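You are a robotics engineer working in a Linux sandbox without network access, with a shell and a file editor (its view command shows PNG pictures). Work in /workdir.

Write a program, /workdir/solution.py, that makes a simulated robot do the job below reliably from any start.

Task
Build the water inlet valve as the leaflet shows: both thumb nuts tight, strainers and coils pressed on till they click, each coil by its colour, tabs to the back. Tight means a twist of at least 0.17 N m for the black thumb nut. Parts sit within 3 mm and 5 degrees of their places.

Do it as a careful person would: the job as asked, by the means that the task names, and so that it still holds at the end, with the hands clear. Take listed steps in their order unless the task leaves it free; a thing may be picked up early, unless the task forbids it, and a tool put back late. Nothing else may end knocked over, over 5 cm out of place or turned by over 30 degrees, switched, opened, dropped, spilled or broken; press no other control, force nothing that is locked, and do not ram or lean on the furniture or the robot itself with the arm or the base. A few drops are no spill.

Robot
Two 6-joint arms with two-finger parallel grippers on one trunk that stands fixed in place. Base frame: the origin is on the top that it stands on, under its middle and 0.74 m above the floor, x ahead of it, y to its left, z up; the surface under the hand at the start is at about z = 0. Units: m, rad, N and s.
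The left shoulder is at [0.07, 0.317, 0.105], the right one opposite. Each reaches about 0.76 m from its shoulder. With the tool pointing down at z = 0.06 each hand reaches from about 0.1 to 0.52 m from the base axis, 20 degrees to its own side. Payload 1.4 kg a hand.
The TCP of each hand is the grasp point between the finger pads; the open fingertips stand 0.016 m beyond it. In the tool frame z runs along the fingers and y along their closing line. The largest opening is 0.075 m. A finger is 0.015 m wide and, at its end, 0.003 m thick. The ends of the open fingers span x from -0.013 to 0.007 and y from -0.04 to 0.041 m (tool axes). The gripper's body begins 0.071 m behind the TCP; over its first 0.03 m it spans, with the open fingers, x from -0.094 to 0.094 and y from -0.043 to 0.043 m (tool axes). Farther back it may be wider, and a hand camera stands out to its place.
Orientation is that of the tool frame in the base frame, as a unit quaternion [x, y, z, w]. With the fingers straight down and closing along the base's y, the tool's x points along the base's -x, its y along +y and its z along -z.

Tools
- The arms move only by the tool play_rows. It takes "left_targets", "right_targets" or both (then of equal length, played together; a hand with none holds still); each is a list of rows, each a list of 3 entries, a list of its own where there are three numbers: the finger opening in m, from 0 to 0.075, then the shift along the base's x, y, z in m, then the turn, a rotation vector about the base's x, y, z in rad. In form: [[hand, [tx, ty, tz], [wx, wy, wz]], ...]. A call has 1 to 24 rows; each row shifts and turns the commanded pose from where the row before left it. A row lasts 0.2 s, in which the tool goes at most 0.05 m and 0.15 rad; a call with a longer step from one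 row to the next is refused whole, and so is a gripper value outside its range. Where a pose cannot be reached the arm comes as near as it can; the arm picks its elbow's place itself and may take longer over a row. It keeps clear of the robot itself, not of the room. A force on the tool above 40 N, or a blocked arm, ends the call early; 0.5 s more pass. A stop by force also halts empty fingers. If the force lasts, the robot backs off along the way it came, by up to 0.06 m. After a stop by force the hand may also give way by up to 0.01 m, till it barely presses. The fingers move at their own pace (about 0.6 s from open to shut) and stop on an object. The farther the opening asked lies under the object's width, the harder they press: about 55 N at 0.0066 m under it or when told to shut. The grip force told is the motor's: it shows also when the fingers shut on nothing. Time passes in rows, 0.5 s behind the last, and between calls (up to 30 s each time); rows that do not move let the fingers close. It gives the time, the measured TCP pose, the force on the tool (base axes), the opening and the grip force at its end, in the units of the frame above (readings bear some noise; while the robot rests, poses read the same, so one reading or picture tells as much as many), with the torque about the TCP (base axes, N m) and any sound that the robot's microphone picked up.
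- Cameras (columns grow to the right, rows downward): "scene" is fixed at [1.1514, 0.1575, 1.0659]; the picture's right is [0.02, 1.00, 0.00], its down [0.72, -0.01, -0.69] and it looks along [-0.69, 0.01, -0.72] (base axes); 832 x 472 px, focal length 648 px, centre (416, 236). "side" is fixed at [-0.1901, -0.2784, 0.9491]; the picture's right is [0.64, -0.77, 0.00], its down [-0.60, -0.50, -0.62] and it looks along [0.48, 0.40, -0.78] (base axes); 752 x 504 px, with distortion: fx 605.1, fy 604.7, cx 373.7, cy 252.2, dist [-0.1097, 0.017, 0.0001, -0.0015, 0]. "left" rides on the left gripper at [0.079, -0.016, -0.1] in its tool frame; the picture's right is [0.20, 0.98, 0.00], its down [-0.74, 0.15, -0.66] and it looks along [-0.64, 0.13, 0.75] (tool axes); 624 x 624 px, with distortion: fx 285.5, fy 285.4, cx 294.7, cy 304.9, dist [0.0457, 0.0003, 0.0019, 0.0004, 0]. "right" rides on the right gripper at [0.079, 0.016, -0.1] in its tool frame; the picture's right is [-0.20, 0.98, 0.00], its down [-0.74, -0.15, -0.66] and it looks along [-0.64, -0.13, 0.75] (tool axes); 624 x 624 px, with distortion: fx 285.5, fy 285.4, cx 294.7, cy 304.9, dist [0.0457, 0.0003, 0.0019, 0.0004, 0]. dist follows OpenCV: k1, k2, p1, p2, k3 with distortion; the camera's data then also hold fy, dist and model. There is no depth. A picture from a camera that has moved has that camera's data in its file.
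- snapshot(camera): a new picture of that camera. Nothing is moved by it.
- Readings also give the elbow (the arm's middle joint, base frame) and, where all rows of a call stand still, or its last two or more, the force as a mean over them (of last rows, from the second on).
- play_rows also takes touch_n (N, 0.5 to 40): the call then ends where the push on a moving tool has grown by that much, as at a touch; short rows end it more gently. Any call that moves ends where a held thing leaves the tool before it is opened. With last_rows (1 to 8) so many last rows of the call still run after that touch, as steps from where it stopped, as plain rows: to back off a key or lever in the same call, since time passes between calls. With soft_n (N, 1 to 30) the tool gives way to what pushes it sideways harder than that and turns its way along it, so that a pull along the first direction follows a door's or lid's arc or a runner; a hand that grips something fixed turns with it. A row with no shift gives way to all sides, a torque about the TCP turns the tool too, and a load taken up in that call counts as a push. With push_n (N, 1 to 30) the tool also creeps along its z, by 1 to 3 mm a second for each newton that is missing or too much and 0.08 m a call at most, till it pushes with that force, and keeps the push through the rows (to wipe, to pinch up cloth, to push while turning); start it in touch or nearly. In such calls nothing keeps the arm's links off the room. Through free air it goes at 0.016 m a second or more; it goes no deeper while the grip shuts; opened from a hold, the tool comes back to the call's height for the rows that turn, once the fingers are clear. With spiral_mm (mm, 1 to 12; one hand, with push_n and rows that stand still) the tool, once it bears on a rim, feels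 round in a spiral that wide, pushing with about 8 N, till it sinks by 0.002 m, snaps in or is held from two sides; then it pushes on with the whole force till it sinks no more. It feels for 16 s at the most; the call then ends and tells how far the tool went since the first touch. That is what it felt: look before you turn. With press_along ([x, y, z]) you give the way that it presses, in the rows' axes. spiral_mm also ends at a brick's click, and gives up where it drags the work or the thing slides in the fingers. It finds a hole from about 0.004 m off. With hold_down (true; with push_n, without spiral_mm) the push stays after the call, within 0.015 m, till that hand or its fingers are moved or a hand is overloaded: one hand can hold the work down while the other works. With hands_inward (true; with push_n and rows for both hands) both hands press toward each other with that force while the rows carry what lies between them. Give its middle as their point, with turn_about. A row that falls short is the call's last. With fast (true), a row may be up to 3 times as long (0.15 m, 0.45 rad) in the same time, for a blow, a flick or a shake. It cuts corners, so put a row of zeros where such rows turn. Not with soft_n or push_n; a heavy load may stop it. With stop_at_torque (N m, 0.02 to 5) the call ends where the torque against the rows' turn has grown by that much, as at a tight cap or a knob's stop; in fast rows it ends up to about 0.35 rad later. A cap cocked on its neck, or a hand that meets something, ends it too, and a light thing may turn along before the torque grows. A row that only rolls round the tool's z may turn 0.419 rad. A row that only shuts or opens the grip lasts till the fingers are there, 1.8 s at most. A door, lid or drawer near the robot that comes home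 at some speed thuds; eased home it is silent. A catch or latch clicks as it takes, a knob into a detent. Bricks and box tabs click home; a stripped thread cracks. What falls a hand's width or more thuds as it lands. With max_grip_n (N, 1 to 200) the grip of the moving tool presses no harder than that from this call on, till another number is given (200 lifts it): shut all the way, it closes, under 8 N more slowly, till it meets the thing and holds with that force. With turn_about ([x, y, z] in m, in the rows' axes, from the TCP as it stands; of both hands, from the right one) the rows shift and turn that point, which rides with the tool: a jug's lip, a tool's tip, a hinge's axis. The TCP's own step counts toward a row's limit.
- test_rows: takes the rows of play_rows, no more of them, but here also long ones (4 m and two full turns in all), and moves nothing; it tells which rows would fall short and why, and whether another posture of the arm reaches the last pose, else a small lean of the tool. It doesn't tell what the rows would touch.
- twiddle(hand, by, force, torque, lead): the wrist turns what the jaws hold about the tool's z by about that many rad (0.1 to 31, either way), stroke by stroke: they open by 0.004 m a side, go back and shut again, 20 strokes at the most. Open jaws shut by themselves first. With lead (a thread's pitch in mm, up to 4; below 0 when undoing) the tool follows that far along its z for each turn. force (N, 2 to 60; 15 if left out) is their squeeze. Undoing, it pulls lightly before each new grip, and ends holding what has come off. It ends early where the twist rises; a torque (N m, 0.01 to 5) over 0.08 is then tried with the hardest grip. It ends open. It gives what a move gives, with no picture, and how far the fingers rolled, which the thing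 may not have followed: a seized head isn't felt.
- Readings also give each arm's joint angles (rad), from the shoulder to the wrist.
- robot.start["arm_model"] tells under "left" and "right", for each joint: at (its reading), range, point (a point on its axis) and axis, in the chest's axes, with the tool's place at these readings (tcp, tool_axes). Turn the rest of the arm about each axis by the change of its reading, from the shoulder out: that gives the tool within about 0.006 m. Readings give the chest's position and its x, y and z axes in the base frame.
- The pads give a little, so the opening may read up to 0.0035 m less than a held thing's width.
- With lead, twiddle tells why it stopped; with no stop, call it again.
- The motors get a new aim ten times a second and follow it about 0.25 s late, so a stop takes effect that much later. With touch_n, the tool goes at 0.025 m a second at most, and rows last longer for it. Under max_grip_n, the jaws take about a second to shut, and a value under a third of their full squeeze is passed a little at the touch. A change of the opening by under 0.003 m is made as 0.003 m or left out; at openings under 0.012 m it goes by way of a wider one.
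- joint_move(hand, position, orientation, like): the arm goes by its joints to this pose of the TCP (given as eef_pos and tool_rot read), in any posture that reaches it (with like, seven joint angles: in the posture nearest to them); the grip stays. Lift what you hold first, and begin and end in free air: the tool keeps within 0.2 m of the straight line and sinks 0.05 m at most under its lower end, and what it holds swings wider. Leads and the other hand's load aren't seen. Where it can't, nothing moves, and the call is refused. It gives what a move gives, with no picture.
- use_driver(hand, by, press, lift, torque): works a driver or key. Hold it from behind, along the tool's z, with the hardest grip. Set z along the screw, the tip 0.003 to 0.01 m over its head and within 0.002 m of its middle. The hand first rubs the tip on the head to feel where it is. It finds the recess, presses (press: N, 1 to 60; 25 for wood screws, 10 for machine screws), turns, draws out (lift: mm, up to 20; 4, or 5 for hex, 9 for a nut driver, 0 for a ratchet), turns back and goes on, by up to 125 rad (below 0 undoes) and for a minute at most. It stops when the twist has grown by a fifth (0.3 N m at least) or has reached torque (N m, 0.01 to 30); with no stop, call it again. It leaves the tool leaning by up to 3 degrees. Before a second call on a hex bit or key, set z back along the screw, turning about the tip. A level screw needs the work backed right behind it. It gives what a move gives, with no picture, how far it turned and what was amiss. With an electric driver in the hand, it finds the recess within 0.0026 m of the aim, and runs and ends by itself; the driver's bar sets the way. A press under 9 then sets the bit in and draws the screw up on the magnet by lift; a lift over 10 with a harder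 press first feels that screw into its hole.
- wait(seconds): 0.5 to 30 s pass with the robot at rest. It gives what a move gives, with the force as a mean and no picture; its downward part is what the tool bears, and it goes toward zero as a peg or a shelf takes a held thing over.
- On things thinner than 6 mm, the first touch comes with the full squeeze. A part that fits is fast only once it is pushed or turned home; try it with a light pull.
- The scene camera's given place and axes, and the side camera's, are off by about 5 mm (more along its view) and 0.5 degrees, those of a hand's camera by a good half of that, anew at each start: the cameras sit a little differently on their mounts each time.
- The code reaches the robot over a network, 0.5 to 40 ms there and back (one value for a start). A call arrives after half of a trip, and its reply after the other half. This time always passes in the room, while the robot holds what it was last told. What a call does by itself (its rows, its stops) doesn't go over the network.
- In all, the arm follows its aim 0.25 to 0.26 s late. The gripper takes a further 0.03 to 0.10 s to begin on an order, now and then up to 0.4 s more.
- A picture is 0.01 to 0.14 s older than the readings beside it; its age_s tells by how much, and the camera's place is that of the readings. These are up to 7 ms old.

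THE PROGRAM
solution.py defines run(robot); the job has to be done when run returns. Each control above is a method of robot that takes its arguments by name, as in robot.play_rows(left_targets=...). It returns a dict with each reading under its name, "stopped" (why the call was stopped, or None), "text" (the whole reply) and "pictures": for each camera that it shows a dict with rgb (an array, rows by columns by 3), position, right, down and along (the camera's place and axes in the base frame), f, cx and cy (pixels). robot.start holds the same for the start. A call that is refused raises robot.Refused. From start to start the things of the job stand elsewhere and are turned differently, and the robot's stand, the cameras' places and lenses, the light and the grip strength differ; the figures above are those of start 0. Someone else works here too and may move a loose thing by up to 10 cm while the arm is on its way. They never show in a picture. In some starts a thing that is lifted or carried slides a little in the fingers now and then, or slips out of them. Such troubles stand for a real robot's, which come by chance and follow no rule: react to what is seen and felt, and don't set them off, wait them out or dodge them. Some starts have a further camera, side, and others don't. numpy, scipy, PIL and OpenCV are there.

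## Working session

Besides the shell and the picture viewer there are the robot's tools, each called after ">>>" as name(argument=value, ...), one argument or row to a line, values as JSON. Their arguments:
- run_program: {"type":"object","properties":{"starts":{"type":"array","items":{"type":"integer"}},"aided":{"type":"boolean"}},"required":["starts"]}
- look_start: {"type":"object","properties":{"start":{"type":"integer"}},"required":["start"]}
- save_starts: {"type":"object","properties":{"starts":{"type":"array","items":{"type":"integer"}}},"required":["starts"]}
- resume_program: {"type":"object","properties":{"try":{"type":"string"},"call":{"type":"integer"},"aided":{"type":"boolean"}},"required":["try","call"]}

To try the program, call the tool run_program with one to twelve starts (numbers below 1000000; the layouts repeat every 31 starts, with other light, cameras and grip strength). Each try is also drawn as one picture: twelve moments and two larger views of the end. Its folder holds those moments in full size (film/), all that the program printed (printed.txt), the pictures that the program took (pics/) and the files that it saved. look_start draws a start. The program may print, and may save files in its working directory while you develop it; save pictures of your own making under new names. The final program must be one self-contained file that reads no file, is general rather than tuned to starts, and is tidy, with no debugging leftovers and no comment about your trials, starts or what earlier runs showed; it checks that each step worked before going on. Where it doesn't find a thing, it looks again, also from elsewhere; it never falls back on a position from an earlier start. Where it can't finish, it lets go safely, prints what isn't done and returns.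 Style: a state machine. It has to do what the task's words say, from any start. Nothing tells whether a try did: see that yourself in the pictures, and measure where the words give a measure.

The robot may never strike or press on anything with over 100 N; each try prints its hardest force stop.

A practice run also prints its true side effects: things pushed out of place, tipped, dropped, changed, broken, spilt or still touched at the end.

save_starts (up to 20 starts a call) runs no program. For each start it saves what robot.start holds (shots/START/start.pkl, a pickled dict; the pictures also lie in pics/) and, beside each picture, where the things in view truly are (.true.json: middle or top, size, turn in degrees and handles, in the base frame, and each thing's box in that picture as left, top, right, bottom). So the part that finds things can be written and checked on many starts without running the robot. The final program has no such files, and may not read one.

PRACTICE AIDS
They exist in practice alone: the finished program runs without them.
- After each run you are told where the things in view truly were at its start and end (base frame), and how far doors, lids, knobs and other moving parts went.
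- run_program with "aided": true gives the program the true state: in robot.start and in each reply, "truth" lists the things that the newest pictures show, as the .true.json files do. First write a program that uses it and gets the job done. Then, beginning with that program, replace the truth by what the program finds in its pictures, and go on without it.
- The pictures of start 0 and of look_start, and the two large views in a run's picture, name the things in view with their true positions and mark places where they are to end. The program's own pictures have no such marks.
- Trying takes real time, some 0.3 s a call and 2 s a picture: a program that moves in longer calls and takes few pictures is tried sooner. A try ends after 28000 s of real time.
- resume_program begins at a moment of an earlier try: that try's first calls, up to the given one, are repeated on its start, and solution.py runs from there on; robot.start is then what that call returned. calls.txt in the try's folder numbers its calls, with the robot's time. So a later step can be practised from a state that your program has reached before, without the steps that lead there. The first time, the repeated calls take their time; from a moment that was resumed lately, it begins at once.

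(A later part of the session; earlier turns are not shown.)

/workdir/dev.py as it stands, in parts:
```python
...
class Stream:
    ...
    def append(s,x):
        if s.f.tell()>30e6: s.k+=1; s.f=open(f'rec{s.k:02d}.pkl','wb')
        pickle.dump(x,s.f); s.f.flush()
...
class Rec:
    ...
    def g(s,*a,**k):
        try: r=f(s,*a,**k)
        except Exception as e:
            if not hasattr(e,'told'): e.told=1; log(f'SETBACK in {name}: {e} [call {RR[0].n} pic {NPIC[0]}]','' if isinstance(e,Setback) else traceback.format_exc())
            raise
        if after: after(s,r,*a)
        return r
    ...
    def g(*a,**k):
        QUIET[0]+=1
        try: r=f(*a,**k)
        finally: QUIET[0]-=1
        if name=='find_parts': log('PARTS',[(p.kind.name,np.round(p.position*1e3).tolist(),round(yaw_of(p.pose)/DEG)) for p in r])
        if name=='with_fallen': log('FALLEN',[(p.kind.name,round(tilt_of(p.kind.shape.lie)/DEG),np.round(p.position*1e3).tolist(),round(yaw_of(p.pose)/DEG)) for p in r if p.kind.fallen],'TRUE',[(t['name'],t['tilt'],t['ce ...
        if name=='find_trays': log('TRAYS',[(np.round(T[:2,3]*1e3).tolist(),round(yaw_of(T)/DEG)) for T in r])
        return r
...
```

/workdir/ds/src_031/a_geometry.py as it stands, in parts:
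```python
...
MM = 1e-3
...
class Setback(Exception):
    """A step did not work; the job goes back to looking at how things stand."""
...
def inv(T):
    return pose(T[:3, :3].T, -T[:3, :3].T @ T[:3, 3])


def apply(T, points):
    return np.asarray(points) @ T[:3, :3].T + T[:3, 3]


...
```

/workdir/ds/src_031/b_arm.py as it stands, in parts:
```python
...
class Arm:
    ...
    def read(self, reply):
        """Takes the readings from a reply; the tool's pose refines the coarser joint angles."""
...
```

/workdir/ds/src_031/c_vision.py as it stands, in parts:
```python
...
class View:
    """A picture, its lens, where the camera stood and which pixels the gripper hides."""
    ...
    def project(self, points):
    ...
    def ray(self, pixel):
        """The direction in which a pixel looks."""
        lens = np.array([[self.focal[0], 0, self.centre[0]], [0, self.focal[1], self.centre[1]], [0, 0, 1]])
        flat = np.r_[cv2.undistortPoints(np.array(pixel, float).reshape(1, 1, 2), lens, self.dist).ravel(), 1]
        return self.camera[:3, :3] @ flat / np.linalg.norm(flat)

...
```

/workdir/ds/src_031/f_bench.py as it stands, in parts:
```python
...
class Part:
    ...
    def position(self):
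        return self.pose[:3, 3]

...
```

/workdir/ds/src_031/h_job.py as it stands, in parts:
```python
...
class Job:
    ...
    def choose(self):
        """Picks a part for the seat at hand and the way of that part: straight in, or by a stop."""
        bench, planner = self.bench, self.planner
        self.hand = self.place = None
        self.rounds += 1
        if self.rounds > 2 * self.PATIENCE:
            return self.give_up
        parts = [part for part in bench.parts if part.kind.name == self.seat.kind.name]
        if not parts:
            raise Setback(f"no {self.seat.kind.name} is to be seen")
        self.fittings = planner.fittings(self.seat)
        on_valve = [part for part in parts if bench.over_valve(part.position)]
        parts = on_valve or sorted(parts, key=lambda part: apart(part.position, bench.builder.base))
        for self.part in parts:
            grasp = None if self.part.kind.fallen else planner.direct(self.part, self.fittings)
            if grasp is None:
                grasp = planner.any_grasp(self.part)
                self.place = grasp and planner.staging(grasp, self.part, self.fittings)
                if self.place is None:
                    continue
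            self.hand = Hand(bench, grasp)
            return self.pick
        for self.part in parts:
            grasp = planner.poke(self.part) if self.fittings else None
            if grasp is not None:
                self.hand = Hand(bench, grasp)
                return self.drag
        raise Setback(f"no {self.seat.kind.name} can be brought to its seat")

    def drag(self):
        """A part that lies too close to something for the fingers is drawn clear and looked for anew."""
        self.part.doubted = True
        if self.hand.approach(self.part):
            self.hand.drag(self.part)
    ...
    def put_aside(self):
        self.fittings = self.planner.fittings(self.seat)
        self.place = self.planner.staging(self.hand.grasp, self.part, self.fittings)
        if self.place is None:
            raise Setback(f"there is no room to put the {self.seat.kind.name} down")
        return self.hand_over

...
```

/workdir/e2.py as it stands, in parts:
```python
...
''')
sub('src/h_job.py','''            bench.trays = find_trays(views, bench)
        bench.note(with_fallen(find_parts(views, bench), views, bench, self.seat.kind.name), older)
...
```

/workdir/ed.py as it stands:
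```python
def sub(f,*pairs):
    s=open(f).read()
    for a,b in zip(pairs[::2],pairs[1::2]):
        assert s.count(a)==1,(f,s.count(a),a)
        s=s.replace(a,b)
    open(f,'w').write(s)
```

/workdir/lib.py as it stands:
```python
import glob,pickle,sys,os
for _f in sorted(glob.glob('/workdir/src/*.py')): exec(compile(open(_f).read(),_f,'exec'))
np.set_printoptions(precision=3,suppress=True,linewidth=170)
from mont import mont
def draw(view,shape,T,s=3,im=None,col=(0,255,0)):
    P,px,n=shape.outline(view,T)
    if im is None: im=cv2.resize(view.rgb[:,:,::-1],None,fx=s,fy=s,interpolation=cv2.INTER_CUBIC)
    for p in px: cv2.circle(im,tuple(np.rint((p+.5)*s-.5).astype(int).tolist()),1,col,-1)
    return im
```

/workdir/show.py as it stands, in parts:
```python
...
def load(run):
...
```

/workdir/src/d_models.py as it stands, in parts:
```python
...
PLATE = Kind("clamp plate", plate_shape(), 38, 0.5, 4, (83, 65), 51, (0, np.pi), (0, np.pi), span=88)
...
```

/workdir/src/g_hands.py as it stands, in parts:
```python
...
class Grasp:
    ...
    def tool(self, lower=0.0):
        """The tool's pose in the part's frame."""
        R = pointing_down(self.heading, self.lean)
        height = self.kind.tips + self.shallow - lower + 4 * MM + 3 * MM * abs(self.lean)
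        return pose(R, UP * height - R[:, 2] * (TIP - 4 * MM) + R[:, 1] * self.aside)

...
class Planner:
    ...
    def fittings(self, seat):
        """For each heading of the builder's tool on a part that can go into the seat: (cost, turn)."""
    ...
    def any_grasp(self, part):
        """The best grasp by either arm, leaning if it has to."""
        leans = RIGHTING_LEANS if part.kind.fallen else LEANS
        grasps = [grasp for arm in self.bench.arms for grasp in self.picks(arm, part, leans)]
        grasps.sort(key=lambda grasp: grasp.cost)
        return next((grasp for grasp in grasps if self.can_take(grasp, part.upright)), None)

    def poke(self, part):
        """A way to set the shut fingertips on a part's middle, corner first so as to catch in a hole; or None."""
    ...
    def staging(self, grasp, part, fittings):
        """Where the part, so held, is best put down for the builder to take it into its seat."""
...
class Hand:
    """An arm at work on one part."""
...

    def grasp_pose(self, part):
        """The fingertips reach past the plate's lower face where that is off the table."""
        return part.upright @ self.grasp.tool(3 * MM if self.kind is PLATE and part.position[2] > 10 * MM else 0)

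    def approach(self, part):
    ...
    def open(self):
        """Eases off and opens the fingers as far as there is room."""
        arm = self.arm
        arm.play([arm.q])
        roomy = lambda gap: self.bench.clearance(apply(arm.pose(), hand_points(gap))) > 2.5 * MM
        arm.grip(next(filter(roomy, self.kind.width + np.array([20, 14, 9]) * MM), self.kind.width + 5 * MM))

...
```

```bash
cd /workdir && cat src/d_models.py; cat dev.py x8.py mk.sh
```

```text
# ------------------------------------------------------------------------------------- shapes
# The valve's frame: x along the row of bowls from HOT to COLD, y toward the back, z up from the top.

BOWLS, POSTS, PORTS = (-46, 0, 46), (-88, 88), (-23, 23)
ROW, PORT_ROW = 15, -28.2


def valve_shape():
    shape = Shape()
    shape.box(-110, 110, -54, 54, 0, 10.8)
    shape.rectangle(-109.3, 109.3, -53.7, 53.7, 10.8)
    shape.rectangle(-66.2, 66.2, -53, -42.9, 11.1)
    shape.box(-71.8, 71.8, -8, 37.8, 10.8, 32)
    shape.rectangle(-71.8, 71.8, -8, 37.8, 32)
    for x in BOWLS:
        shape.cylinder(x, ROW, 32, 43, 21.6, 14.84)
        for z, radius in ((43, 21.6), (43, 14.84), (33, 3.7)):
            shape.circle(x, ROW, z, radius)
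        shape.box(x - 6, x + 6, 37, 55, 17, 29)
    for x in PORTS:
        shape.cylinder(x, PORT_ROW, 10.8, 35.2, 13.27, 8.94)
        shape.circle(x, PORT_ROW, 35.2, 13.27)
        shape.circle(x, PORT_ROW, 35.2, 8.94)
    for x in POSTS:
        shape.cylinder(x, ROW, 10.8, 51, 6)
        shape.cylinder(x, ROW, 51, 65, 2.3)
        for y in (-42, 42):
            shape.circle(np.sign(x) * 97.8, y, 11.5, 2.7)
    return shape


def tray_shape():
    """Its floor is left out of the solids, since things stand on it."""
    shape = Shape()
    shape.rectangle(-130, 130, -130, 130, 15, spacing=12)
    for rim in (-127, 127):
        shape.box(rim - 5, rim + 5, -132, 132, 0, 15)
        shape.box(-132, 132, rim - 5, rim + 5, 0, 15)
    return shape


def drum(shape, z0, z1, radius, bore=0.0, wall=3):
    """Adds a cylinder on the axis with all its outlines."""
    shape.cylinder(0, 0, z0, z1, radius, bore, wall)
    shape.circle(0, 0, z0, radius)
    shape.circle(0, 0, z1, radius)


def diaphragm_shape():
    shape = Shape()
    drum(shape, 0, 3.1, 14.5, wall=0)
    shape.cylinder(0, 0, 3.1, 11.5, 6.1, wall=3)
    shape.circle(0, 0, 3.1, 6.1)
    shape.cylinder(0, 0, 11.5, 13.5, 5.5)
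    shape.circle(0, 0, 13.5, 5.5)
    return shape


def tube_shape():
    shape = Shape()
    drum(shape, 0, 13.9, 14.5)
    drum(shape, 13.9, 44.4, 5.95, wall=8)
    shape.cylinder(0, 0, 44.4, 46.1, 4.5)
    shape.circle(0, 0, 46.1, 4.5)
    return shape


def plate_shape():
    shape = Shape()
    shape.box(-102, 102, -19, 19, 0, 4)
    shape.rectangle(-102, 102, -19, 19, 4)
    shape.rectangle(-102, 102, -19, 19, 0)
    for x in BOWLS + POSTS:
        shape.circle(x, 0, 4, 6.75 if x in BOWLS else 3.2)
    return shape


def nut_shape():
    shape = Shape()
    shape.cylinder(0, 0, 0, 4, 7)
    drum(shape, 4.1, 13, 12.1)
    shape.circle(0, 0, 13, 2.55)
    return shape


def strainer_shape():
    shape = Shape()
    shape.cylinder(0, 0, 0, 9.4, 8)
    drum(shape, 9.4, 17.5, 12.35)
    shape.circle(0, 0, 17.9, 9.07)
    return shape


def coil_shape():
    """The tabs point along y."""
    shape = Shape()
    drum(shape, 0, 28.7, 15.9, wall=6)
    shape.circle(0, 0, 29, 12)
    shape.circle(0, 0, 29, 6.25)
    shape.box(-8.5, 8.5, 12, 22.5, 8.3, 25.6)
    for z in (8.3, 25.6):
        shape.line((-8.5, 22.5, z), (8.5, 22.5, z), 6)
    for side in (-1, 1):
        shape.line((8.5 * side, 22.5, 8.3), (8.5 * side, 22.5, 25.6), 4)
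        for z in (8.3, 25.6):
            shape.line((8.5 * side, 14, z), (8.5 * side, 22.5, z), 3)
        shape.line((1.4 * side, 31, 17.1), (7.6 * side, 31, 17.1), 3)
        for x in (1.4, 7.6):
            shape.line((x * side, 22.5, 17.1), (x * side, 31, 17.1), 3)
    return shape


# The gripper, in the tool's frame.  Each cut across a finger: z, back x, front x, thickness.
FINGER_CUTS = np.array([(15.6, -4.8, 6.4, 2.5), (2.4, -16.5, 6.8, 4.5), (-12.8, -27.5, 7.2, 6.9),
                        (-27.4, -37.3, 7.5, 12.7), (-53.6, -55.0, 8.2, 23.0)])
TIP, OPEN = 15.6 * MM, 75 * MM


def finger_cut(cut, gap, side):
    z, back, front, thickness = cut
    return np.array([(x, side * (gap / MM / 2 + t), z) for x in (back, front) for t in (0, thickness)]) * MM


def gripper_hulls(gap):
    """Convex bodies that cover what a hand camera shows of its own gripper."""
    hulls = [np.vstack([finger_cut(a, gap, side), finger_cut(b, gap, side)])
             for side in (-1, 1) for a, b in zip(FINGER_CUTS, FINGER_CUTS[1:])]
    return hulls + [np.array(np.meshgrid((-90, 8), (-75, 75), (-110, -59))).reshape(3, -1).T * MM]


@lru_cache(maxsize=64)
def hand_points(gap):
    """Points on the fingers and just outside the gripper's body and camera, for keeping them clear of things."""
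    across = np.linspace(-1, 1, 10) * max(47, gap / MM / 2 + 25)
    points = [*product(np.linspace(-98, 98, 18), across, [-66]),
              *product((-98, 108), across[2:-2], range(-80, -160, -12))]
    for z in np.r_[np.arange(15.6, -30, -4), -38, -46, -53.6]:
        back, front, thickness = (np.interp(-z, -FINGER_CUTS[:, 0], FINGER_CUTS[:, k]) for k in (1, 2, 3))
        points += [(x, side * (gap / MM / 2 + t), z) for side in (-1, 1) for t in (0, thickness)
                   for x in np.linspace(back, front, int((front - back) / 6) + 2)]
    return np.array(points) * MM


def finger_shape(gap):
    """The fingers' edges that the hand camera shows clearly."""
    shape = Shape()
    inner = [(5.37, 0, 15.63), (-4.82, 0, 15.58), (-16.55, 0, 2.43), (-37.31, 0, -27.4)]
    outer = [(5.37, 0, 15.63), (6.41, 2.42, 15.55), (7.21, 6.86, -12.76), (8.17, 22.96, -53.57)]
    for side in (-1, 1):
        for corners, counts in ((inner, (6, 12, 12)), (outer, (2, 14, 16))):
            corners = [(x, side * (gap / MM / 2 + t), z) for x, t, z in corners]
            for a, b, count in zip(corners, corners[1:], counts):
                shape.line(a, b, count)
    return shape


@dataclass(eq=False)
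class Kind:
    """What there is to know about handling one kind of part."""
    name: str
    shape: Shape
    width: float         # between the fingers
    tips: float          # height of the fingertips over the part's foot while it is held
    top: float           # the part's height
    mouths: tuple        # heights of its foot over the table where it has to be in line to go on
    seated: float        # and where it is home
    grips: tuple = None  # headings of the tool against the part; any, if it is round
    turns: tuple = None  # turns of the part against the valve that are right; any, if it is round
    fasten: str = "lay"  # "lay", "press" or "screw"
    slide: float = 0.0   # the last bit of the way, which it slides by itself or is screwed
    span: float = 0.0    # from its middle to its farthest hole

    def __post_init__(self):
        for length in ("width", "tips", "top", "mouths", "seated", "slide", "span"):
            setattr(self, length, np.multiply(getattr(self, length), MM))

    @property
    def fallen(self):
        return isinstance(self.shape, Tipped)


def widest_drum(shape):
    """Its lower and upper end and its radius."""
    return max(shape.cylinders, key=lambda cylinder: cylinder[4])[2:5]


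def ways_to_lie(kind, underside, tilts):
    """The kinds that a part turns into when it falls over toward x, to be gripped across its widest
    drum.  underside holds the radii of the edges on its foot, tilts its (tilt, roll) in degrees."""
    shape, (z0, z1, widest) = copy(kind.shape), widest_drum(kind.shape)
    for radius in underside:
        shape.circle(0, 0, 0, radius)
    shape.walls = [(cylinder, 2 * count if cylinder[4] == widest else count // 2) for cylinder, count in shape.walls]
    for tilt, roll in tilts:
        lie = pose(rot([0, tilt * DEG, 0])) @ standing(-UP * (z0 + z1) / 2, roll * DEG)
        corners = apply(lie, np.vstack(shape.hulls()))
        low, (_, width, top) = corners.min(0), np.ptp(corners, axis=0)
        tipped = Tipped(shape, shifted(lie, [0, -low[1] - width / 2, -low[2]]))
        grips = None if tilt == 180 and kind.grips is None else tuple(ALL_ROUND)
        yield Kind(kind.name, tipped, width / MM, max(1.5, -low[2] / MM - 9), top / MM, kind.mouths / MM, 0, grips)


ALL_ROUND = np.arange(24) * 15 * DEG
COIL_GRIPS = tuple(np.array([-90, -105, -75, -118, -62, 90, 75, 105]) * DEG)  # the fingers miss the tabs' block

DIAPHRAGM = Kind("diaphragm", diaphragm_shape(), 12.5, 6.8, 13.5, (43,), 33, slide=4.0)
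TUBE = Kind("guide tube", tube_shape(), 12, 24, 46, (43,), 37)
PLATE = Kind("clamp plate", plate_shape(), 38, 0.5, 4, (83, 65), 51, (0, np.pi), (0, np.pi), span=88)
NUT = Kind("thumb nut", nut_shape(), 24.5, 4.5, 13, (65,), 55, fasten="screw", slide=4.0)
STRAINER = Kind("strainer", strainer_shape(), 24.5, 11.3, 18, (35.2,), 25.8, fasten="press")
RED, WHITE, BLUE = COILS = [Kind(colour + " coil", coil_shape(), 32, 14.5, 29, (83,), 55, COIL_GRIPS, (0,), "press")
                            for colour in ("red", "white", "blue")]
KINDS = [DIAPHRAGM, TUBE, PLATE, NUT, STRAINER] + COILS
COIL_TILTS = [(49, -90), (90, -90), (90, -20), (90, 90), (90, 200), (180, 90)]
FALLEN = [*ways_to_lie(DIAPHRAGM, (), [(134, 0)]),
          *ways_to_lie(TUBE, (7,), [(106, 0)]),
          *ways_to_lie(NUT, (2.55, 7), [(90, 0), (180, 0)]),
          *ways_to_lie(STRAINER, (6.9,), [(62, 0), (90, 0), (180, 0)]),
          *(way for coil in COILS for way in ways_to_lie(coil, (6.25,), COIL_TILTS))]
VALVE, TRAY = valve_shape(), tray_shape()

# The leaflet's steps in their order: which part goes where.
LEAFLET = ([(DIAPHRAGM, x, ROW) for x in BOWLS] + [(TUBE, x, ROW) for x in BOWLS] + [(PLATE, 0, ROW)]
           + [(NUT, x, ROW) for x in POSTS] + [(STRAINER, x, PORT_ROW) for x in PORTS]
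           + [(coil, x, ROW) for coil, x in zip(COILS, BOWLS)])


@lru_cache(maxsize=None)
def assembled(steps, pending=False, exact=False):
    """The valve's shape after so many steps.  A pending part, that of the next step, only hides what
    is behind it; so does the plate, which has some play, in the exact shape."""
    shape = VALVE
    for step, (kind, x, y) in enumerate(LEAFLET[:steps + pending]):
        edges = step < steps and kind is not DIAPHRAGM and not (exact and kind is PLATE)
        shape = shape.joined(kind.shape, np.array([x * MM, y * MM, kind.seated]), edges)
    return shape


# ---- development harness
import pickle, time, traceback
np.set_printoptions(precision=2,suppress=True,linewidth=200)
import sys,os,resource; T0=time.time()
class Stream:
    f=open('rec00.pkl','wb'); k=0
    def append(s,x):
        if s.f.tell()>30e6: s.k+=1; s.f=open(f'rec{s.k:02d}.pkl','wb')
        pickle.dump(x,s.f); s.f.flush()
REC=Stream(); OUT=open('log.txt','w'); NPIC=[0]
def log(*a): print(*a,file=OUT,flush=True)
class Rec:
    def __init__(s,r): s.r=r; s.start=r.start; s.Refused=r.Refused; s.n=0; s.t=0; s.truth=r.start.get('truth',[]); REC.append(('start',{},r.start))
    def __getattr__(s,name):
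        def call(**k):
            s.n+=1; rep=getattr(s.r,name)(**k); s.t=rep.get('t',s.t); c=dict(rep)
            if name=='snapshot':
                NPIC[0]+=1; s.truth=rep.get('truth',[]); c['pictures']={a:{**b,'rgb':cv2.imencode('.png',b['rgb'])[1]} for a,b in rep['pictures'].items()}
            elif name!='test_rows':
                extra=[l for l in rep['text'].split('\n') if not any(l.startswith(p) for p in('t:','left_','right_','chest','left joints allow','right joints allow','truth'))]
                if extra or rep['stopped']: log(f'   [{s.n} t={s.t}] {name}',{a:b for a,b in k.items() if 'targets' not in a},rep['stopped'],extra)
            REC.append((name,k,c)); return rep
        return call
_fit=fit; FITS=[]; QUIET=[0]
def fit(view,shape,guess,spread,*a,**k):
    f=_fit(view,shape,guess,spread,*a,**k); d=difference(f.pose,guess)
    if QUIET[0]: return f
    name=next((k.name for k in KINDS if k.shape is shape),'fallen' if isinstance(shape,Tipped) else 'valve' if len(shape.points)>300 else 'other')
    log(f'   fit#{NPIC[0]} {name} q={f.quality:.2f} n={f.count} at',f.pose[:3,3]*1e3,f'tilt {tilt_of(f.pose)/DEG:.1f} moved',d[:3]*1e3,d[3:]/DEG)
    FITS.append((NPIC[0],name,shape.outline(view,f.pose)[1].astype(np.float32),f.quality)); return f
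_settle=Arm.settle
def settle(s,goal,*a,**k):
    n=s.robot.n; e0=difference(goal,s.pose()); ok=_settle(s,goal,*a,**k); e=difference(goal,s.pose())
    log(f'   settle {ok} calls={s.robot.n-n} from',e0[:3]*1e3,e0[3:]/DEG,'to',e[:3]*1e3,e[3:]/DEG); return ok
Arm.settle=settle
def finish(robot):
    REC.append(('fits',{},FITS)); log('calls',robot.n,'pictures',NPIC[0],'t',robot.t,'cpu',time.process_time(),'wall',time.time()-T0,'MB',resource.getrusage(0).ru_maxrss//1024)
NAMES={'black thumb nut':'thumb nut'}
def rel(R,b,name,at):
    v=[a for a in R.truth if a['name']=='valve body']
    if v: R.W=standing(v[0]['centre'][:2]+[0],v[0]['yaw']*DEG)
    if 'W' not in R.__dict__: return
    for a in R.truth:
        p=apply(inv(R.W),a['centre'])
        if NAMES.get(a['name'],a['name'])==name and apart(p,at)<.022: log('   truth',a['name'],p*1e3,'yaw',round(a['yaw']-yaw_of(R.W)/DEG),'tilt',a.get('tilt'))
def trace(cls,name,after=None):
    f=getattr(cls,name)
    def g(s,*a,**k):
        try: r=f(s,*a,**k)
        except Exception as e:
            if not hasattr(e,'told'): e.told=1; log(f'SETBACK in {name}: {e} [call {RR[0].n} pic {NPIC[0]}]','' if isinstance(e,Setback) else traceback.format_exc())
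            raise
        if after: after(s,r,*a)
        return r
    g.__name__=name; setattr(cls,name,g)
RR=[None]
def _chosen(j,r):
    if j.hand: g=j.hand.grasp; log('=====',j.seat,'call',RR[0].n,'t',RR[0].t,'wall',round(time.time()-T0),g.arm.side,'part',j.part.position*1e3,f'heading {g.heading/DEG:.0f} lean {g.lean} cost {g.cost:.2f}','place',None if j.place is None else (j.place[:2,3]*1e3,round(yaw_of(j.place)/DEG)))
def _radial(h,v): o=h.arm.outward(h.foot()[:3,3]); return np.array([o,np.cross(UP,o),UP])@v
trace(Job,'choose',_chosen)
for n_ in('pick','hand_over','insert','press','press_on_top','screw','release','recover','survey','calibrate'): trace(Job,n_)
trace(Hand,'drag',lambda h,r,p:log(' DRAGGED',p.position*1e3,'to',h.arm.pose()[:3,3]*1e3))
for n_ in('drag','check','inspect','search','put_aside','give_up','withdraw'): trace(Job,n_)
def _in_seat(b,*a):
    QUIET[0]+=1
    try: T=_is(b,*a)
    finally: QUIET[0]-=1
    d=None if T is None else difference(T,a[0].pose())
    log(' INSEAT',NPIC[0],*([None] if d is None else [d[:3]*1e3,d[3:]/DEG])); rel(RR[0],b,a[0].kind.name,a[0].position); return T
_is=Bench.in_seat; Bench.in_seat=_in_seat
def _look(h,view,fresh=False):
    old=h.held; QUIET[0]+=1
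    try: _lh(h,view,fresh)
    finally: QUIET[0]-=1
    if h.held is not old: d=difference(h.held,old); log(' HELD' if fresh else ' SLID',NPIC[0],h.held[:3,3]*1e3,'by',d[:3]*1e3,d[3:]/DEG)
    FITS.append((NPIC[0],'held',h.kind.shape.outline(copy_unhidden(view),view.tool@h.held)[1].astype(np.float32),0))
def copy_unhidden(v): v=copy(v); v.hidden=v.hidden*0; return v
_lh=Hand.look_in_hand; Hand.look_in_hand=_look
def _rim(h,p):
    old=h.held; _lr(h,p); log(' RIM',(h.held-old)[:3,3]*1e3)
_lr=Hand.learn_from_rim; Hand.learn_from_rim=_rim
trace(Hand,'take',lambda h,r,*a:log(' TAKEN gap',h.arm.gap,'held',h.held[:3,3]*1e3,'tilt %.1f'%(tilt_of(h.foot())/DEG)))
trace(Hand,'align',lambda h,m,*a:log(' ALIGNED',_radial(h,(h.foot()-m)[:3,3])*1e3,difference(h.foot(),m)[3:]/DEG,'call',RR[0].n))
def _entered(h,r,m,p):
    log(' ENTER',r,_radial(h,(h.foot()-m)[:3,3])*1e3,'F',h.arm.force)
    if r and BIAS:
        QUIET[0]+=1
        v=h.bench.picture(h.arm); v.hide(h.kind.shape.hulls(),h.foot()); V=h.bench.lock_valve(v,h.bench.valve); QUIET[0]-=1
        if V is not None:
            e=(h.foot()-V@p)[:3,3]; u=(h.foot()-v.camera)[:3,3]; u/=np.linalg.norm(u); uh=u[:2]/np.hypot(*u[:2])
            log(' BIAS',h.kind.name.split()[-1],'%.2f %.2f %.2f'%(e[:2]@uh*1e3,(uh[0]*e[1]-uh[1]*e[0])*1e3,np.hypot(*u[:2])))
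BIAS=False
trace(Hand,'enter',_entered)
trace(Hand,'lower',lambda h,r,*a:log(' LOWER short %.1f'%(r*1e3),'F',h.arm.force))
trace(Hand,'bear',lambda h,r,F,*a:log(' BEAR',F,r,'z %.1f'%((h.arm.pose() if h.held is None else h.foot())[2,3]*1e3),'F',h.arm.force))
trace(Hand,'swing_limit',lambda h,r,*a:log(' LIMIT %.2f'%r))
trace(Hand,'regrip',lambda h,r,*a:log(' REGRIP',h.arm.gap,'z %.1f'%((h.arm.pose()[2,3]-TIP)*1e3)))
trace(Hand,'tighten',lambda h,r,ax,*a:log(' TIGHTEN',r,'swing %.2f'%h.swing(ax)))
trace(Bench,'calibrate_joints',lambda b,r,a,*k:log('CALIBRATED',a.side,a.offset/DEG,a.stand[:3,3]*1e3,r[:3,3]*1e3))
trace(Bench,'survey',lambda b,r,*a:log('SURVEYED',NPIC[0],len(r)))
def quiet(name):
    f=globals()[name]
    def g(*a,**k):
        QUIET[0]+=1
        try: r=f(*a,**k)
        finally: QUIET[0]-=1
        if name=='find_parts': log('PARTS',[(p.kind.name,np.round(p.position*1e3).tolist(),round(yaw_of(p.pose)/DEG)) for p in r])
        if name=='with_fallen': log('FALLEN',[(p.kind.name,round(tilt_of(p.kind.shape.lie)/DEG),np.round(p.position*1e3).tolist(),round(yaw_of(p.pose)/DEG)) for p in r if p.kind.fallen],'TRUE',[(t['name'],t['tilt'],t['centre']) for t in RR[0].truth if t['name']==a[3]])
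        if name=='find_trays': log('TRAYS',[(np.round(T[:2,3]*1e3).tolist(),round(yaw_of(T)/DEG)) for T in r])
        return r
    globals()[name]=g
for n_ in('find_parts','find_trays','with_fallen'): quiet(n_)
trace(Bench,'refind_valve',lambda b,r:log('REFOUND',b.valve[:2,3]*1e3,yaw_of(b.valve)/DEG))
def run(robot):
    R=RR[0]=Rec(robot)
    try: experiment(R) if 'experiment' in globals() else Job(R).run()
    except Exception: log(traceback.format_exc()); print(traceback.format_exc()[-300:])
    finish(R)
Job.PATIENCE=5

def save_views(name,views,b):
    pickle.dump([dict(fn='find_parts',pic=0,done=[s.done for s in b.seats],valve=b.valve,trays=b.trays,arms=[{k:v for k,v in a.__dict__.items() if k not in('robot','chain')} for a in b.arms],builder=b.builder.side,views=[dict(v.info,camera=v.camera,tool=v.tool,hidden=cv2.imencode('.png',v.hidden)[1]) for v in views])],open(name+'.pkl','wb'))
_pic=Bench.picture; LAST=[None]; _app=Stream.append
def _append(s,x): LAST[0]=x; _app(s,x)
Stream.append=_append
def picture(b,arm):
    v=_pic(b,arm); v.info=dict(pic=NPIC[0],raw=LAST[0][2]['pictures'][arm.side],gap=arm.gap,truth=RR[0].truth,side=arm.side); return v
Bench.picture=picture
DROP=[False]; rng=np.random.default_rng()
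_follow=Arm.follow
def follow(a,path,still=0):
    h=DROP[0]
    if h and h.arm is a and len(path)>8:
        DROP[0]=False; b=h.bench
        ks=[k for k,q in enumerate(path[:-3]) if b.over_valve(a.pose(q)[:3,3],.06 if h.kind is PLATE else .025) and apart(a.pose(q)[:3,3],a.pose(path[-1])[:3,3])>.004]
        if ks:
            k=rng.choice(ks); rows=a.rows(path[:k+3],0.); n=len(a.rows(path[:k],0.))
            rows=[[min(.075,a.gap+.012) if i>=n-1 else 0.,r[1],r[2]] for i,r in enumerate(rows)]
            if len(rows)>24: a.robot.play_rows(**{a.side+'_targets':rows[:-24]})
            a.read(a.robot.play_rows(**{a.side+'_targets':rows[-24:]})); a.aim=path[k+2]; a.opening=rows[-1][0]
            log('DROPPED',h.kind.name,'at',apply(inv(b.valve),a.pose(path[k])[:3,3])*1e3,'call',a.robot.n); return False
    return _follow(a,path,still)
Arm.follow=follow
_ins=Hand.insert; COUNT={}
def insert(h,seat,turn):
    COUNT[seat]=COUNT.get(seat,0)+1
    DROP[0]=h if h.kind in VICTIMS and COUNT[seat]<=LIMIT else False
    return _ins(h,seat,turn)
Hand.insert=insert
_wf=with_fallen
def with_fallen(parts,views,b,name):
    save_views('s%03d_%s'%(NPIC[0],name.replace(' ','_')),views,b); r=_wf(parts,views,b,name)
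    ts=[t for v in views for t in v.info['truth']]; V=[t for t in ts if t['name']=='valve body']; P=[t for t in ts if t['name']==name]
    if V and P: log('LANDED',name,apply(inv(standing(V[0]['centre'][:2]+[0],V[0]['yaw']*DEG)),P[0]['centre'])*1e3,'yaw',P[0]['yaw']-V[0]['yaw'],'tilt',P[0]['tilt'],'found',[round(tilt_of(p.pose@p.kind.shape.lie if p.kind.fallen else p.pose)/DEG) for p in r if p.kind.name==name],'pic',NPIC[0],'call',RR[0].n)
    return r
def experiment(R):
    global VICTIMS,LIMIT
    plate=int(abs(R.start['pictures']['scene']['position'][0])*1e4)%2
    VICTIMS,LIMIT=([PLATE],9) if plate else (COILS,5)
    if not plate: del LEAFLET[7:11]
    j=Job(R); b=j.bench; s=j.wake
    while s is not None and time.time()-T0<3300:
        try: s=s()
        except Setback as e:
            if s==j.choose:
                name=j.seat.kind.name; views=b.survey(b.valve[:3,3],.18)
                for arm in (b.builder,b.helper):
                    for q in b.valve_viewpoints(arm,b.valve[:3,3]+UP*.03)[:4 if arm is b.builder else 2]: b.travel(arm,q); views.append(b.picture(arm))
                save_views('f%03d_%s'%(NPIC[0],name.replace(' ','_')),views,b); log('STUCK',name,e,'call',R.n)
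                if j.seat.kind not in COILS[:2]: break
                j.seat=b.seats[b.seats.index(j.seat)+1]; j.rounds=0; j.unchecked=False
            else: s=j.recover; j.rounds=0; j.setbacks+=1
#!/bin/bash
cd /workdir; cat src/*.py dev.py $1 > solution.py; python -m pyflakes solution.py 2>/dev/null | head; python -c "compile(open('solution.py').read(),'s','exec')"
```

```bash
cd /workdir && sed -n 270,285p src/g_hands.py && cat t98.py && cat x10.py && ls runs | tail -5 && ls -t v | head -5 && ls -t *.py | head
```

```text
    def look_at(self, part, close):
        seen = self.locate(self.bench.picture(self.arm), part.pose, close)
        if seen is None:
            raise Setback(f"the {self.kind.name} is no longer where it was")
        part.pose = seen

    def surround(self, part):
        """Brings the open fingers to just where they are to shut; gives the tool's pose."""
        goal, leeway = self.grasp_pose(part), max(2 * MM, 0.2 * (self.kind.top - self.kind.tips))
        for upward in (0.35 * leeway, 0.7 * leeway):
            self.arm.settle(goal, 1.0 * MM, upward, 1.2 * DEG, tries=10)
            error = difference(goal, self.arm.pose())
            if np.hypot(*error[:2]) < 3.5 * MM and abs(error[2]) < leeway:
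                return self.arm.pose()
        raise Setback(f"the fingers did not get round the {self.kind.name}")

exec(open('/workdir/t67.py').read().split("if __name__")[0])
from show import load
def hull(gap,slope):
    P=[]
    for z in np.arange(15.6,-60,-1.5):
        th=2.5+(15.6-z)/69.2*20.5
        P+=[(x,s*(gap*500+t),z) for s in(-1,1) for t in np.linspace(0,th,6) for x in np.linspace(-4.8-slope*(15.6-z),7,30)]
    return np.array(P)*MM
for run,name,call in [('031_start3',None,743),('031_start29',None,680),('030_start8','s213_white_coil',1359),('030_start8','s243_white_coil',1675)]:
    if not glob.glob(f'runs/{run}/s[0-9]*.pkl'): continue
    REC,_,_=load(run); npic=sum(r[0]=='snapshot' for r in REC[:call])
    if call>=len(REC): print(run,len(REC)); continue
    name=name or [os.path.basename(f)[:-4] for f in sorted(glob.glob(f'runs/{run}/s[0-9]*.pkl')) ][0]
    b,views,tr=load_e(run,name); a=[a for a in b.arms if a.side+'_targets' in REC[call][1]][0]; a.link=None; a.read(REC[call][2]); T=a.pose()
    print(run,call,'tool',apply(inv(b.valve),T[:3,3])*1e3,'lean',np.hypot(*T[:2,2]).round(2),'heading',round((heading_of(T)-yaw_of(b.valve))/DEG),'gap',a.gap,'F',a.force,'model %.1f'%(b.clearance(apply(T,hand_points(a.gap)))*1e3),'hulls',[round(b.clearance(apply(T,hull(a.gap,s)))*1e3,1) for s in(.75,.9,1.0,1.14,1.3)])
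    P=hull(a.gap,1.14); d=np.min([b.assembly().distance(apply(inv(b.valve)@T,P))]+[TRAY.distance(apply(inv(t)@T,P)) for t in b.trays],0); print('    nearest',P[d.argmin()]*1e3,apply(inv(b.valve)@T,P[d.argmin()])*1e3, 'torque',T[:3,:3].T@a.torque,'F tool',T[:3,:3].T@a.force)
def experiment(R):
    j=Job(R); j.wake(); b=j.bench; L,Rr=b.arms; out=[]
    Rr.anchor(); Rr.follow(Rr.route(Rr.q,Rr.reaching(pose(pointing_down(np.pi/2,.65),[.29,-.07,.15])),.15),still=3)
    for h,gap in((0,.052),(-np.pi/2,.052),(np.pi/2-.5,.052)):
        L.opening=gap; L.anchor(); L.follow(L.route(L.q,L.reaching(pose(pointing_down(h),[.27,.10+.06*(h<0),.21])),.21),still=3)
        v=b.picture(Rr); out.append((v.rgb,v.camera,L.pose(),L.gap,v.focal,v.centre,v.dist))
    pickle.dump(out,open('g.pkl','wb'))
031_start6
031_start8
031_start9
032_start9
033_start0
s.png
b.png
a.png
t.png
m.png
t99.py
solution.py
x10.py
t98.py
e4.py
t97.py
x9.py
t96.py
dev.py
x8.py
```

View /workdir/v/s.png

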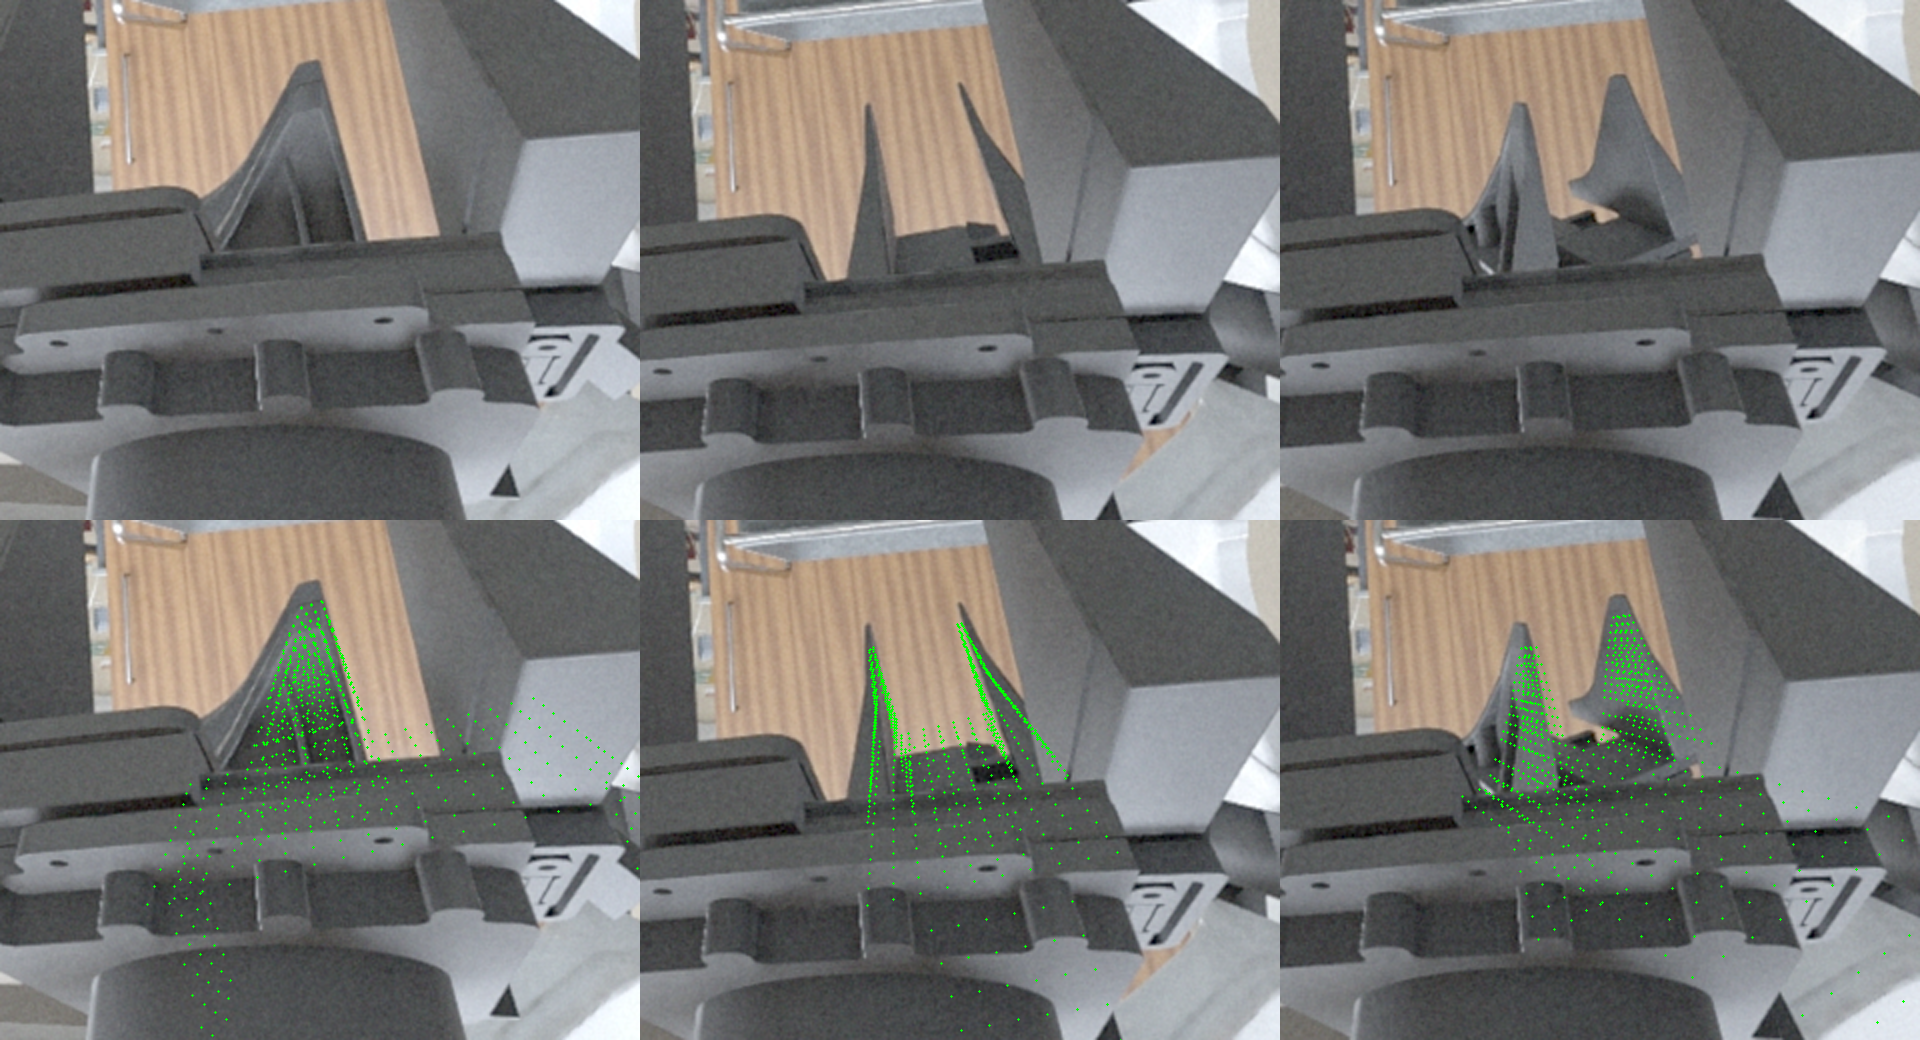

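```bash
cd /workdir && cat t99.py
```

```text
exec(open('/workdir/dsl.py').read())
ims=[]
for rgb,cam,T,gap,f,c,d in pickle.load(open('runs/033_start0/g.pkl','rb')):
    v=View.__new__(View); v.rgb,v.camera,v.focal,v.centre,v.dist=rgb,cam,f,c,d
    x0,y0=np.clip(v.project(apply(T,[-.02,0,-.06])).astype(int)-[160,130],0,None)
    im=cv2.resize(np.ascontiguousarray((255*(rgb[y0:y0+260,x0:x0+320,::-1]/255)**.6).astype(np.uint8)),None,fx=2,fy=2,interpolation=cv2.INTER_CUBIC); ims.append(im.copy())
    for p in v.project(apply(T,hand_points(gap))): cv2.circle(im,tuple(np.rint((p-[x0,y0])*2+.5).astype(int).tolist()),1,(0,255,0),-1)
    ims.append(im)
tile(ims[::2]+ims[1::2],3)
```

```bash
cd /workdir && cat > t100.py <<'E'
exec(open('/workdir/dsl.py').read())
D=pickle.load(open('runs/033_start0/g.pkl','rb'))
for k,tip,pts in((0,(303,61),[(303,61),(318,61),(270,115),(245,158),(235,170),(220,185),(200,198),(362,238)]),(2,(1610-1280,76),[(330,76),(345,75),(320,120),(314,160),(308,172),(289,183),(295,193),(335,213)])):
    rgb,cam,T,gap,f,c,d=D[k]
    v=View.__new__(View); v.rgb,v.camera,v.focal,v.centre,v.dist=rgb,cam,f,c,d
    x0,y0=np.clip(v.project(apply(T,[-.02,0,-.06])).astype(int)-[160,130],0,None)
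    eye=apply(inv(T),cam[:3,3]); print('eye',eye*1e3)
    for side in(-1,1):
        P=np.array([-4.8*MM,side*gap/2,15.6*MM]); sh=v.project(apply(T,P))-(np.array(tip)/2+[x0,y0])
        out=[]
        for p in pts:
            r=T[:3,:3].T@v.ray(np.array(p)/2+[x0,y0]+sh); s=(side*gap/2-eye[1])/r[1]; out.append(((eye+s*r)[[0,2]]*1e3).round(0).tolist())
        print(k,side,sh.round(0),out)
E
python t100.py
```

```text
eye [   2.284 -292.136   65.49 ]
0 -1 [ 1. 22.] [[-5.0, 16.0], [2.0, 14.0], [-26.0, -3.0], [-43.0, -18.0], [-49.0, -22.0], [-57.0, -26.0], [-68.0, -29.0], [-4.0, -61.0]]
0 1 [-1. 13.] [[-5.0, 16.0], [3.0, 13.0], [-31.0, -7.0], [-50.0, -25.0], [-57.0, -29.0], [-68.0, -35.0], [-80.0, -38.0], [-4.0, -77.0]]
eye [ 256.898 -142.185   52.534]
2 -1 [-43.  25.] [[-5.0, 16.0], [12.0, 16.0], [-33.0, -8.0], [-58.0, -31.0], [-73.0, -40.0], [-113.0, -53.0], [-106.0, -58.0], [-48.0, -57.0]]
2 1 [ 1. 10.] [[-5.0, 16.0], [8.0, 16.0], [-28.0, -8.0], [-47.0, -31.0], [-58.0, -39.0], [-87.0, -49.0], [-83.0, -55.0], [-42.0, -60.0]]
```

```bash
cd /workdir && cat > e5.py <<'E'
from ed import sub
sub('src/d_models.py',
'''                        (-27.4, -37.3, 7.5, 12.7), (-53.6, -55.0, 8.2, 23.0)])''',
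'''                        (-27.4, -39.0, 7.5, 12.7), (-39.0, -58.0, 7.8, 17.3), (-49.0, -89.0, 8.1, 21.2),
                        (-55.0, -89.0, 8.2, 23.5)])''',
'''np.r_[np.arange(15.6, -30, -4), -38, -46, -53.6]''','''np.r_[np.arange(15.6, -30, -4), -34, -39, -44, -49, -55]''')
sub('src/g_hands.py',
'''    def grasp_pose(self, part):
        """The fingertips reach past the plate's lower face where that is off the table."""
        return part.upright @ self.grasp.tool(3 * MM if self.kind is PLATE and part.position[2] > 10 * MM else 0)
''','''    def deeper(self, part):
        """The fingertips reach past the plate's lower face where that is off the table."""
        return 3 * MM if self.kind is PLATE and part.position[2] > 10 * MM else 0.0

    def grasp_pose(self, part):
        return part.upright @ self.grasp.tool(self.deeper(part))
''',
'''            if np.hypot(*error[:2]) < 3.5 * MM and abs(error[2]) < leeway:''',
'''            if np.hypot(*error[:2]) < 3.5 * MM and -leeway - self.deeper(part) < error[2] < leeway:''')
sub('src/h_job.py',
'''        for self.part in parts:
            grasp = None if self.part.kind.fallen else planner.direct(self.part, self.fittings)
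            if grasp is None:
                grasp = planner.any_grasp(self.part)
                self.place = grasp and planner.staging(grasp, self.part, self.fittings)
                if self.place is None:
                    continue
            self.hand = Hand(bench, grasp)
            return self.pick
        for self.part in parts:
            grasp = planner.poke(self.part) if self.fittings else None
            if grasp is not None:
                self.hand = Hand(bench, grasp)
                return self.drag
        raise Setback(f"no {self.seat.kind.name} can be brought to its seat")

    def drag(self):
        """A part that lies too close to something for the fingers is drawn clear and looked for anew."""
        self.part.doubted = True
''','''        ways = [(self.plan_grasp, self.pick), (self.planner.poke, self.drag)] if self.fittings else []
        if len(parts[0].spurned) % 4 == 3:
            ways.reverse()
        for (plan, state), self.part in product(ways, parts):
            grasp = plan(self.part)
            if grasp is not None:
                self.hand = Hand(bench, grasp)
                return state
        raise Setback(f"no {self.seat.kind.name} can be brought to its seat")

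    def plan_grasp(self, part):
        """A grasp that takes the part straight into the seat, or else to a place on the way; or None."""
        direct = None if part.kind.fallen else self.planner.direct(part, self.fittings)
        if direct is not None:
            return direct
        grasp = self.planner.any_grasp(part)
        self.place = grasp and self.planner.staging(grasp, part, self.fittings)
        return None if self.place is None else grasp

    def drag(self):
        """A part that lies too close to something for the fingers is drawn clear and looked for anew."""
        self.part.doubted = True
        self.part.spurned.append(self.hand.grasp)
''',
'''        """Picks a part for the seat at hand and the way of that part: straight in, or by a stop."""
        bench, planner = self.bench, self.planner
''','''        """Picks a part for the seat at hand and the way to get at it; three vain grasps call for a drag."""
        bench = self.bench
''',
'''        self.fittings = planner.fittings(self.seat)
        on_valve''','''        self.fittings = self.planner.fittings(self.seat)
        on_valve''')
E
python e5.py && ./mk.sh && python smoke.py 028_start52 130; python t98.py; cat t95.py; cat lg.sh
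```

```text
031_start3 467
031_start29 680 tool [-55.178 -78.28   29.26 ] lean 0.58 heading -97 gap 0.0518 F [-2.3 -0.4  5.4] model 2.1 hulls [np.float64(11.6), np.float64(11.6), np.float64(11.6), np.float64(8.7), np.float64(2.1)]
    nearest [-81.75   48.396 -51.9  ] [ -19.54  -180.347   23.685] torque [-0.217 -0.824 -0.053] F tool [ 2.326 -2.13  -4.966]
030_start8 1359 tool [285.277 338.125  30.514] lean 0.67 heading -14 gap 0.0589 F [-1.6 -1.4  1. ] model 3.5 hulls [np.float64(3.5), np.float64(3.5), np.float64(3.5), np.float64(3.5), np.float64(3.5)]
    nearest [ -4.8  -31.95  15.6 ] [270.586 308.626  16.331] torque [ 0.094 -0.05  -0.035] F tool [-0.764  0.829 -2.061]
030_start8 1675 tool [ 28.97  167.259  35.049] lean 0.62 heading 88 gap 0.0519 F [-1.2 -6.7 10.7] model -3.5 hulls [np.float64(7.1), np.float64(7.1), np.float64(7.1), np.float64(7.1), np.float64(7.1)]
    nearest [ 7.    28.894 14.1  ] [  0.207 171.363  19.604] torque [-0.574  2.085  0.105] F tool [-10.683  -4.439  -5.196]
exec(open('/workdir/t67.py').read().split("if __name__")[0])
import time
Arm.allows=lambda *a:True
for f in sys.argv[1:]:
    run,name=f.split('/')[1],os.path.basename(f)[:-4]; kn=name[5:].replace('_',' ')
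    b,views,tr=load_e(run,name); views=views[:5]; b.parts=with_fallen(find_parts(views,b,kn),views,b,kn)
    j=Job.__new__(Job); j.bench=b; j.planner=Planner(b); j.rounds=0; j.seat=[s for s in b.seats if s.kind.name==kn][0]; t0=time.time()
    try: s=j.choose(); g=j.hand.grasp; print(run,name,s.__name__,g.arm.side,g.heading/DEG,g.lean,g.spare,g.shallow,g.cost,j.place is None,time.time()-t0)
    except Setback as e: print(run,name,e)
#!/bin/bash
# lg.sh RUN [pattern] : condensed log
for d in runs/$1*; do echo "## $d $(stat -c %y $d/log.txt | cut -c12-19)"; grep -E "${2:-=====|SETBACK|ENTER False|TIGHTEN|Traceback|Error|^calls|stopped|heard}" $d/log.txt | cut -c1-${3:-130}; donesmoke ok
```

```bash
cd /workdir && cp -r src ds/src_034 && ./mk.sh x8.py
```

```text
(no output)
```

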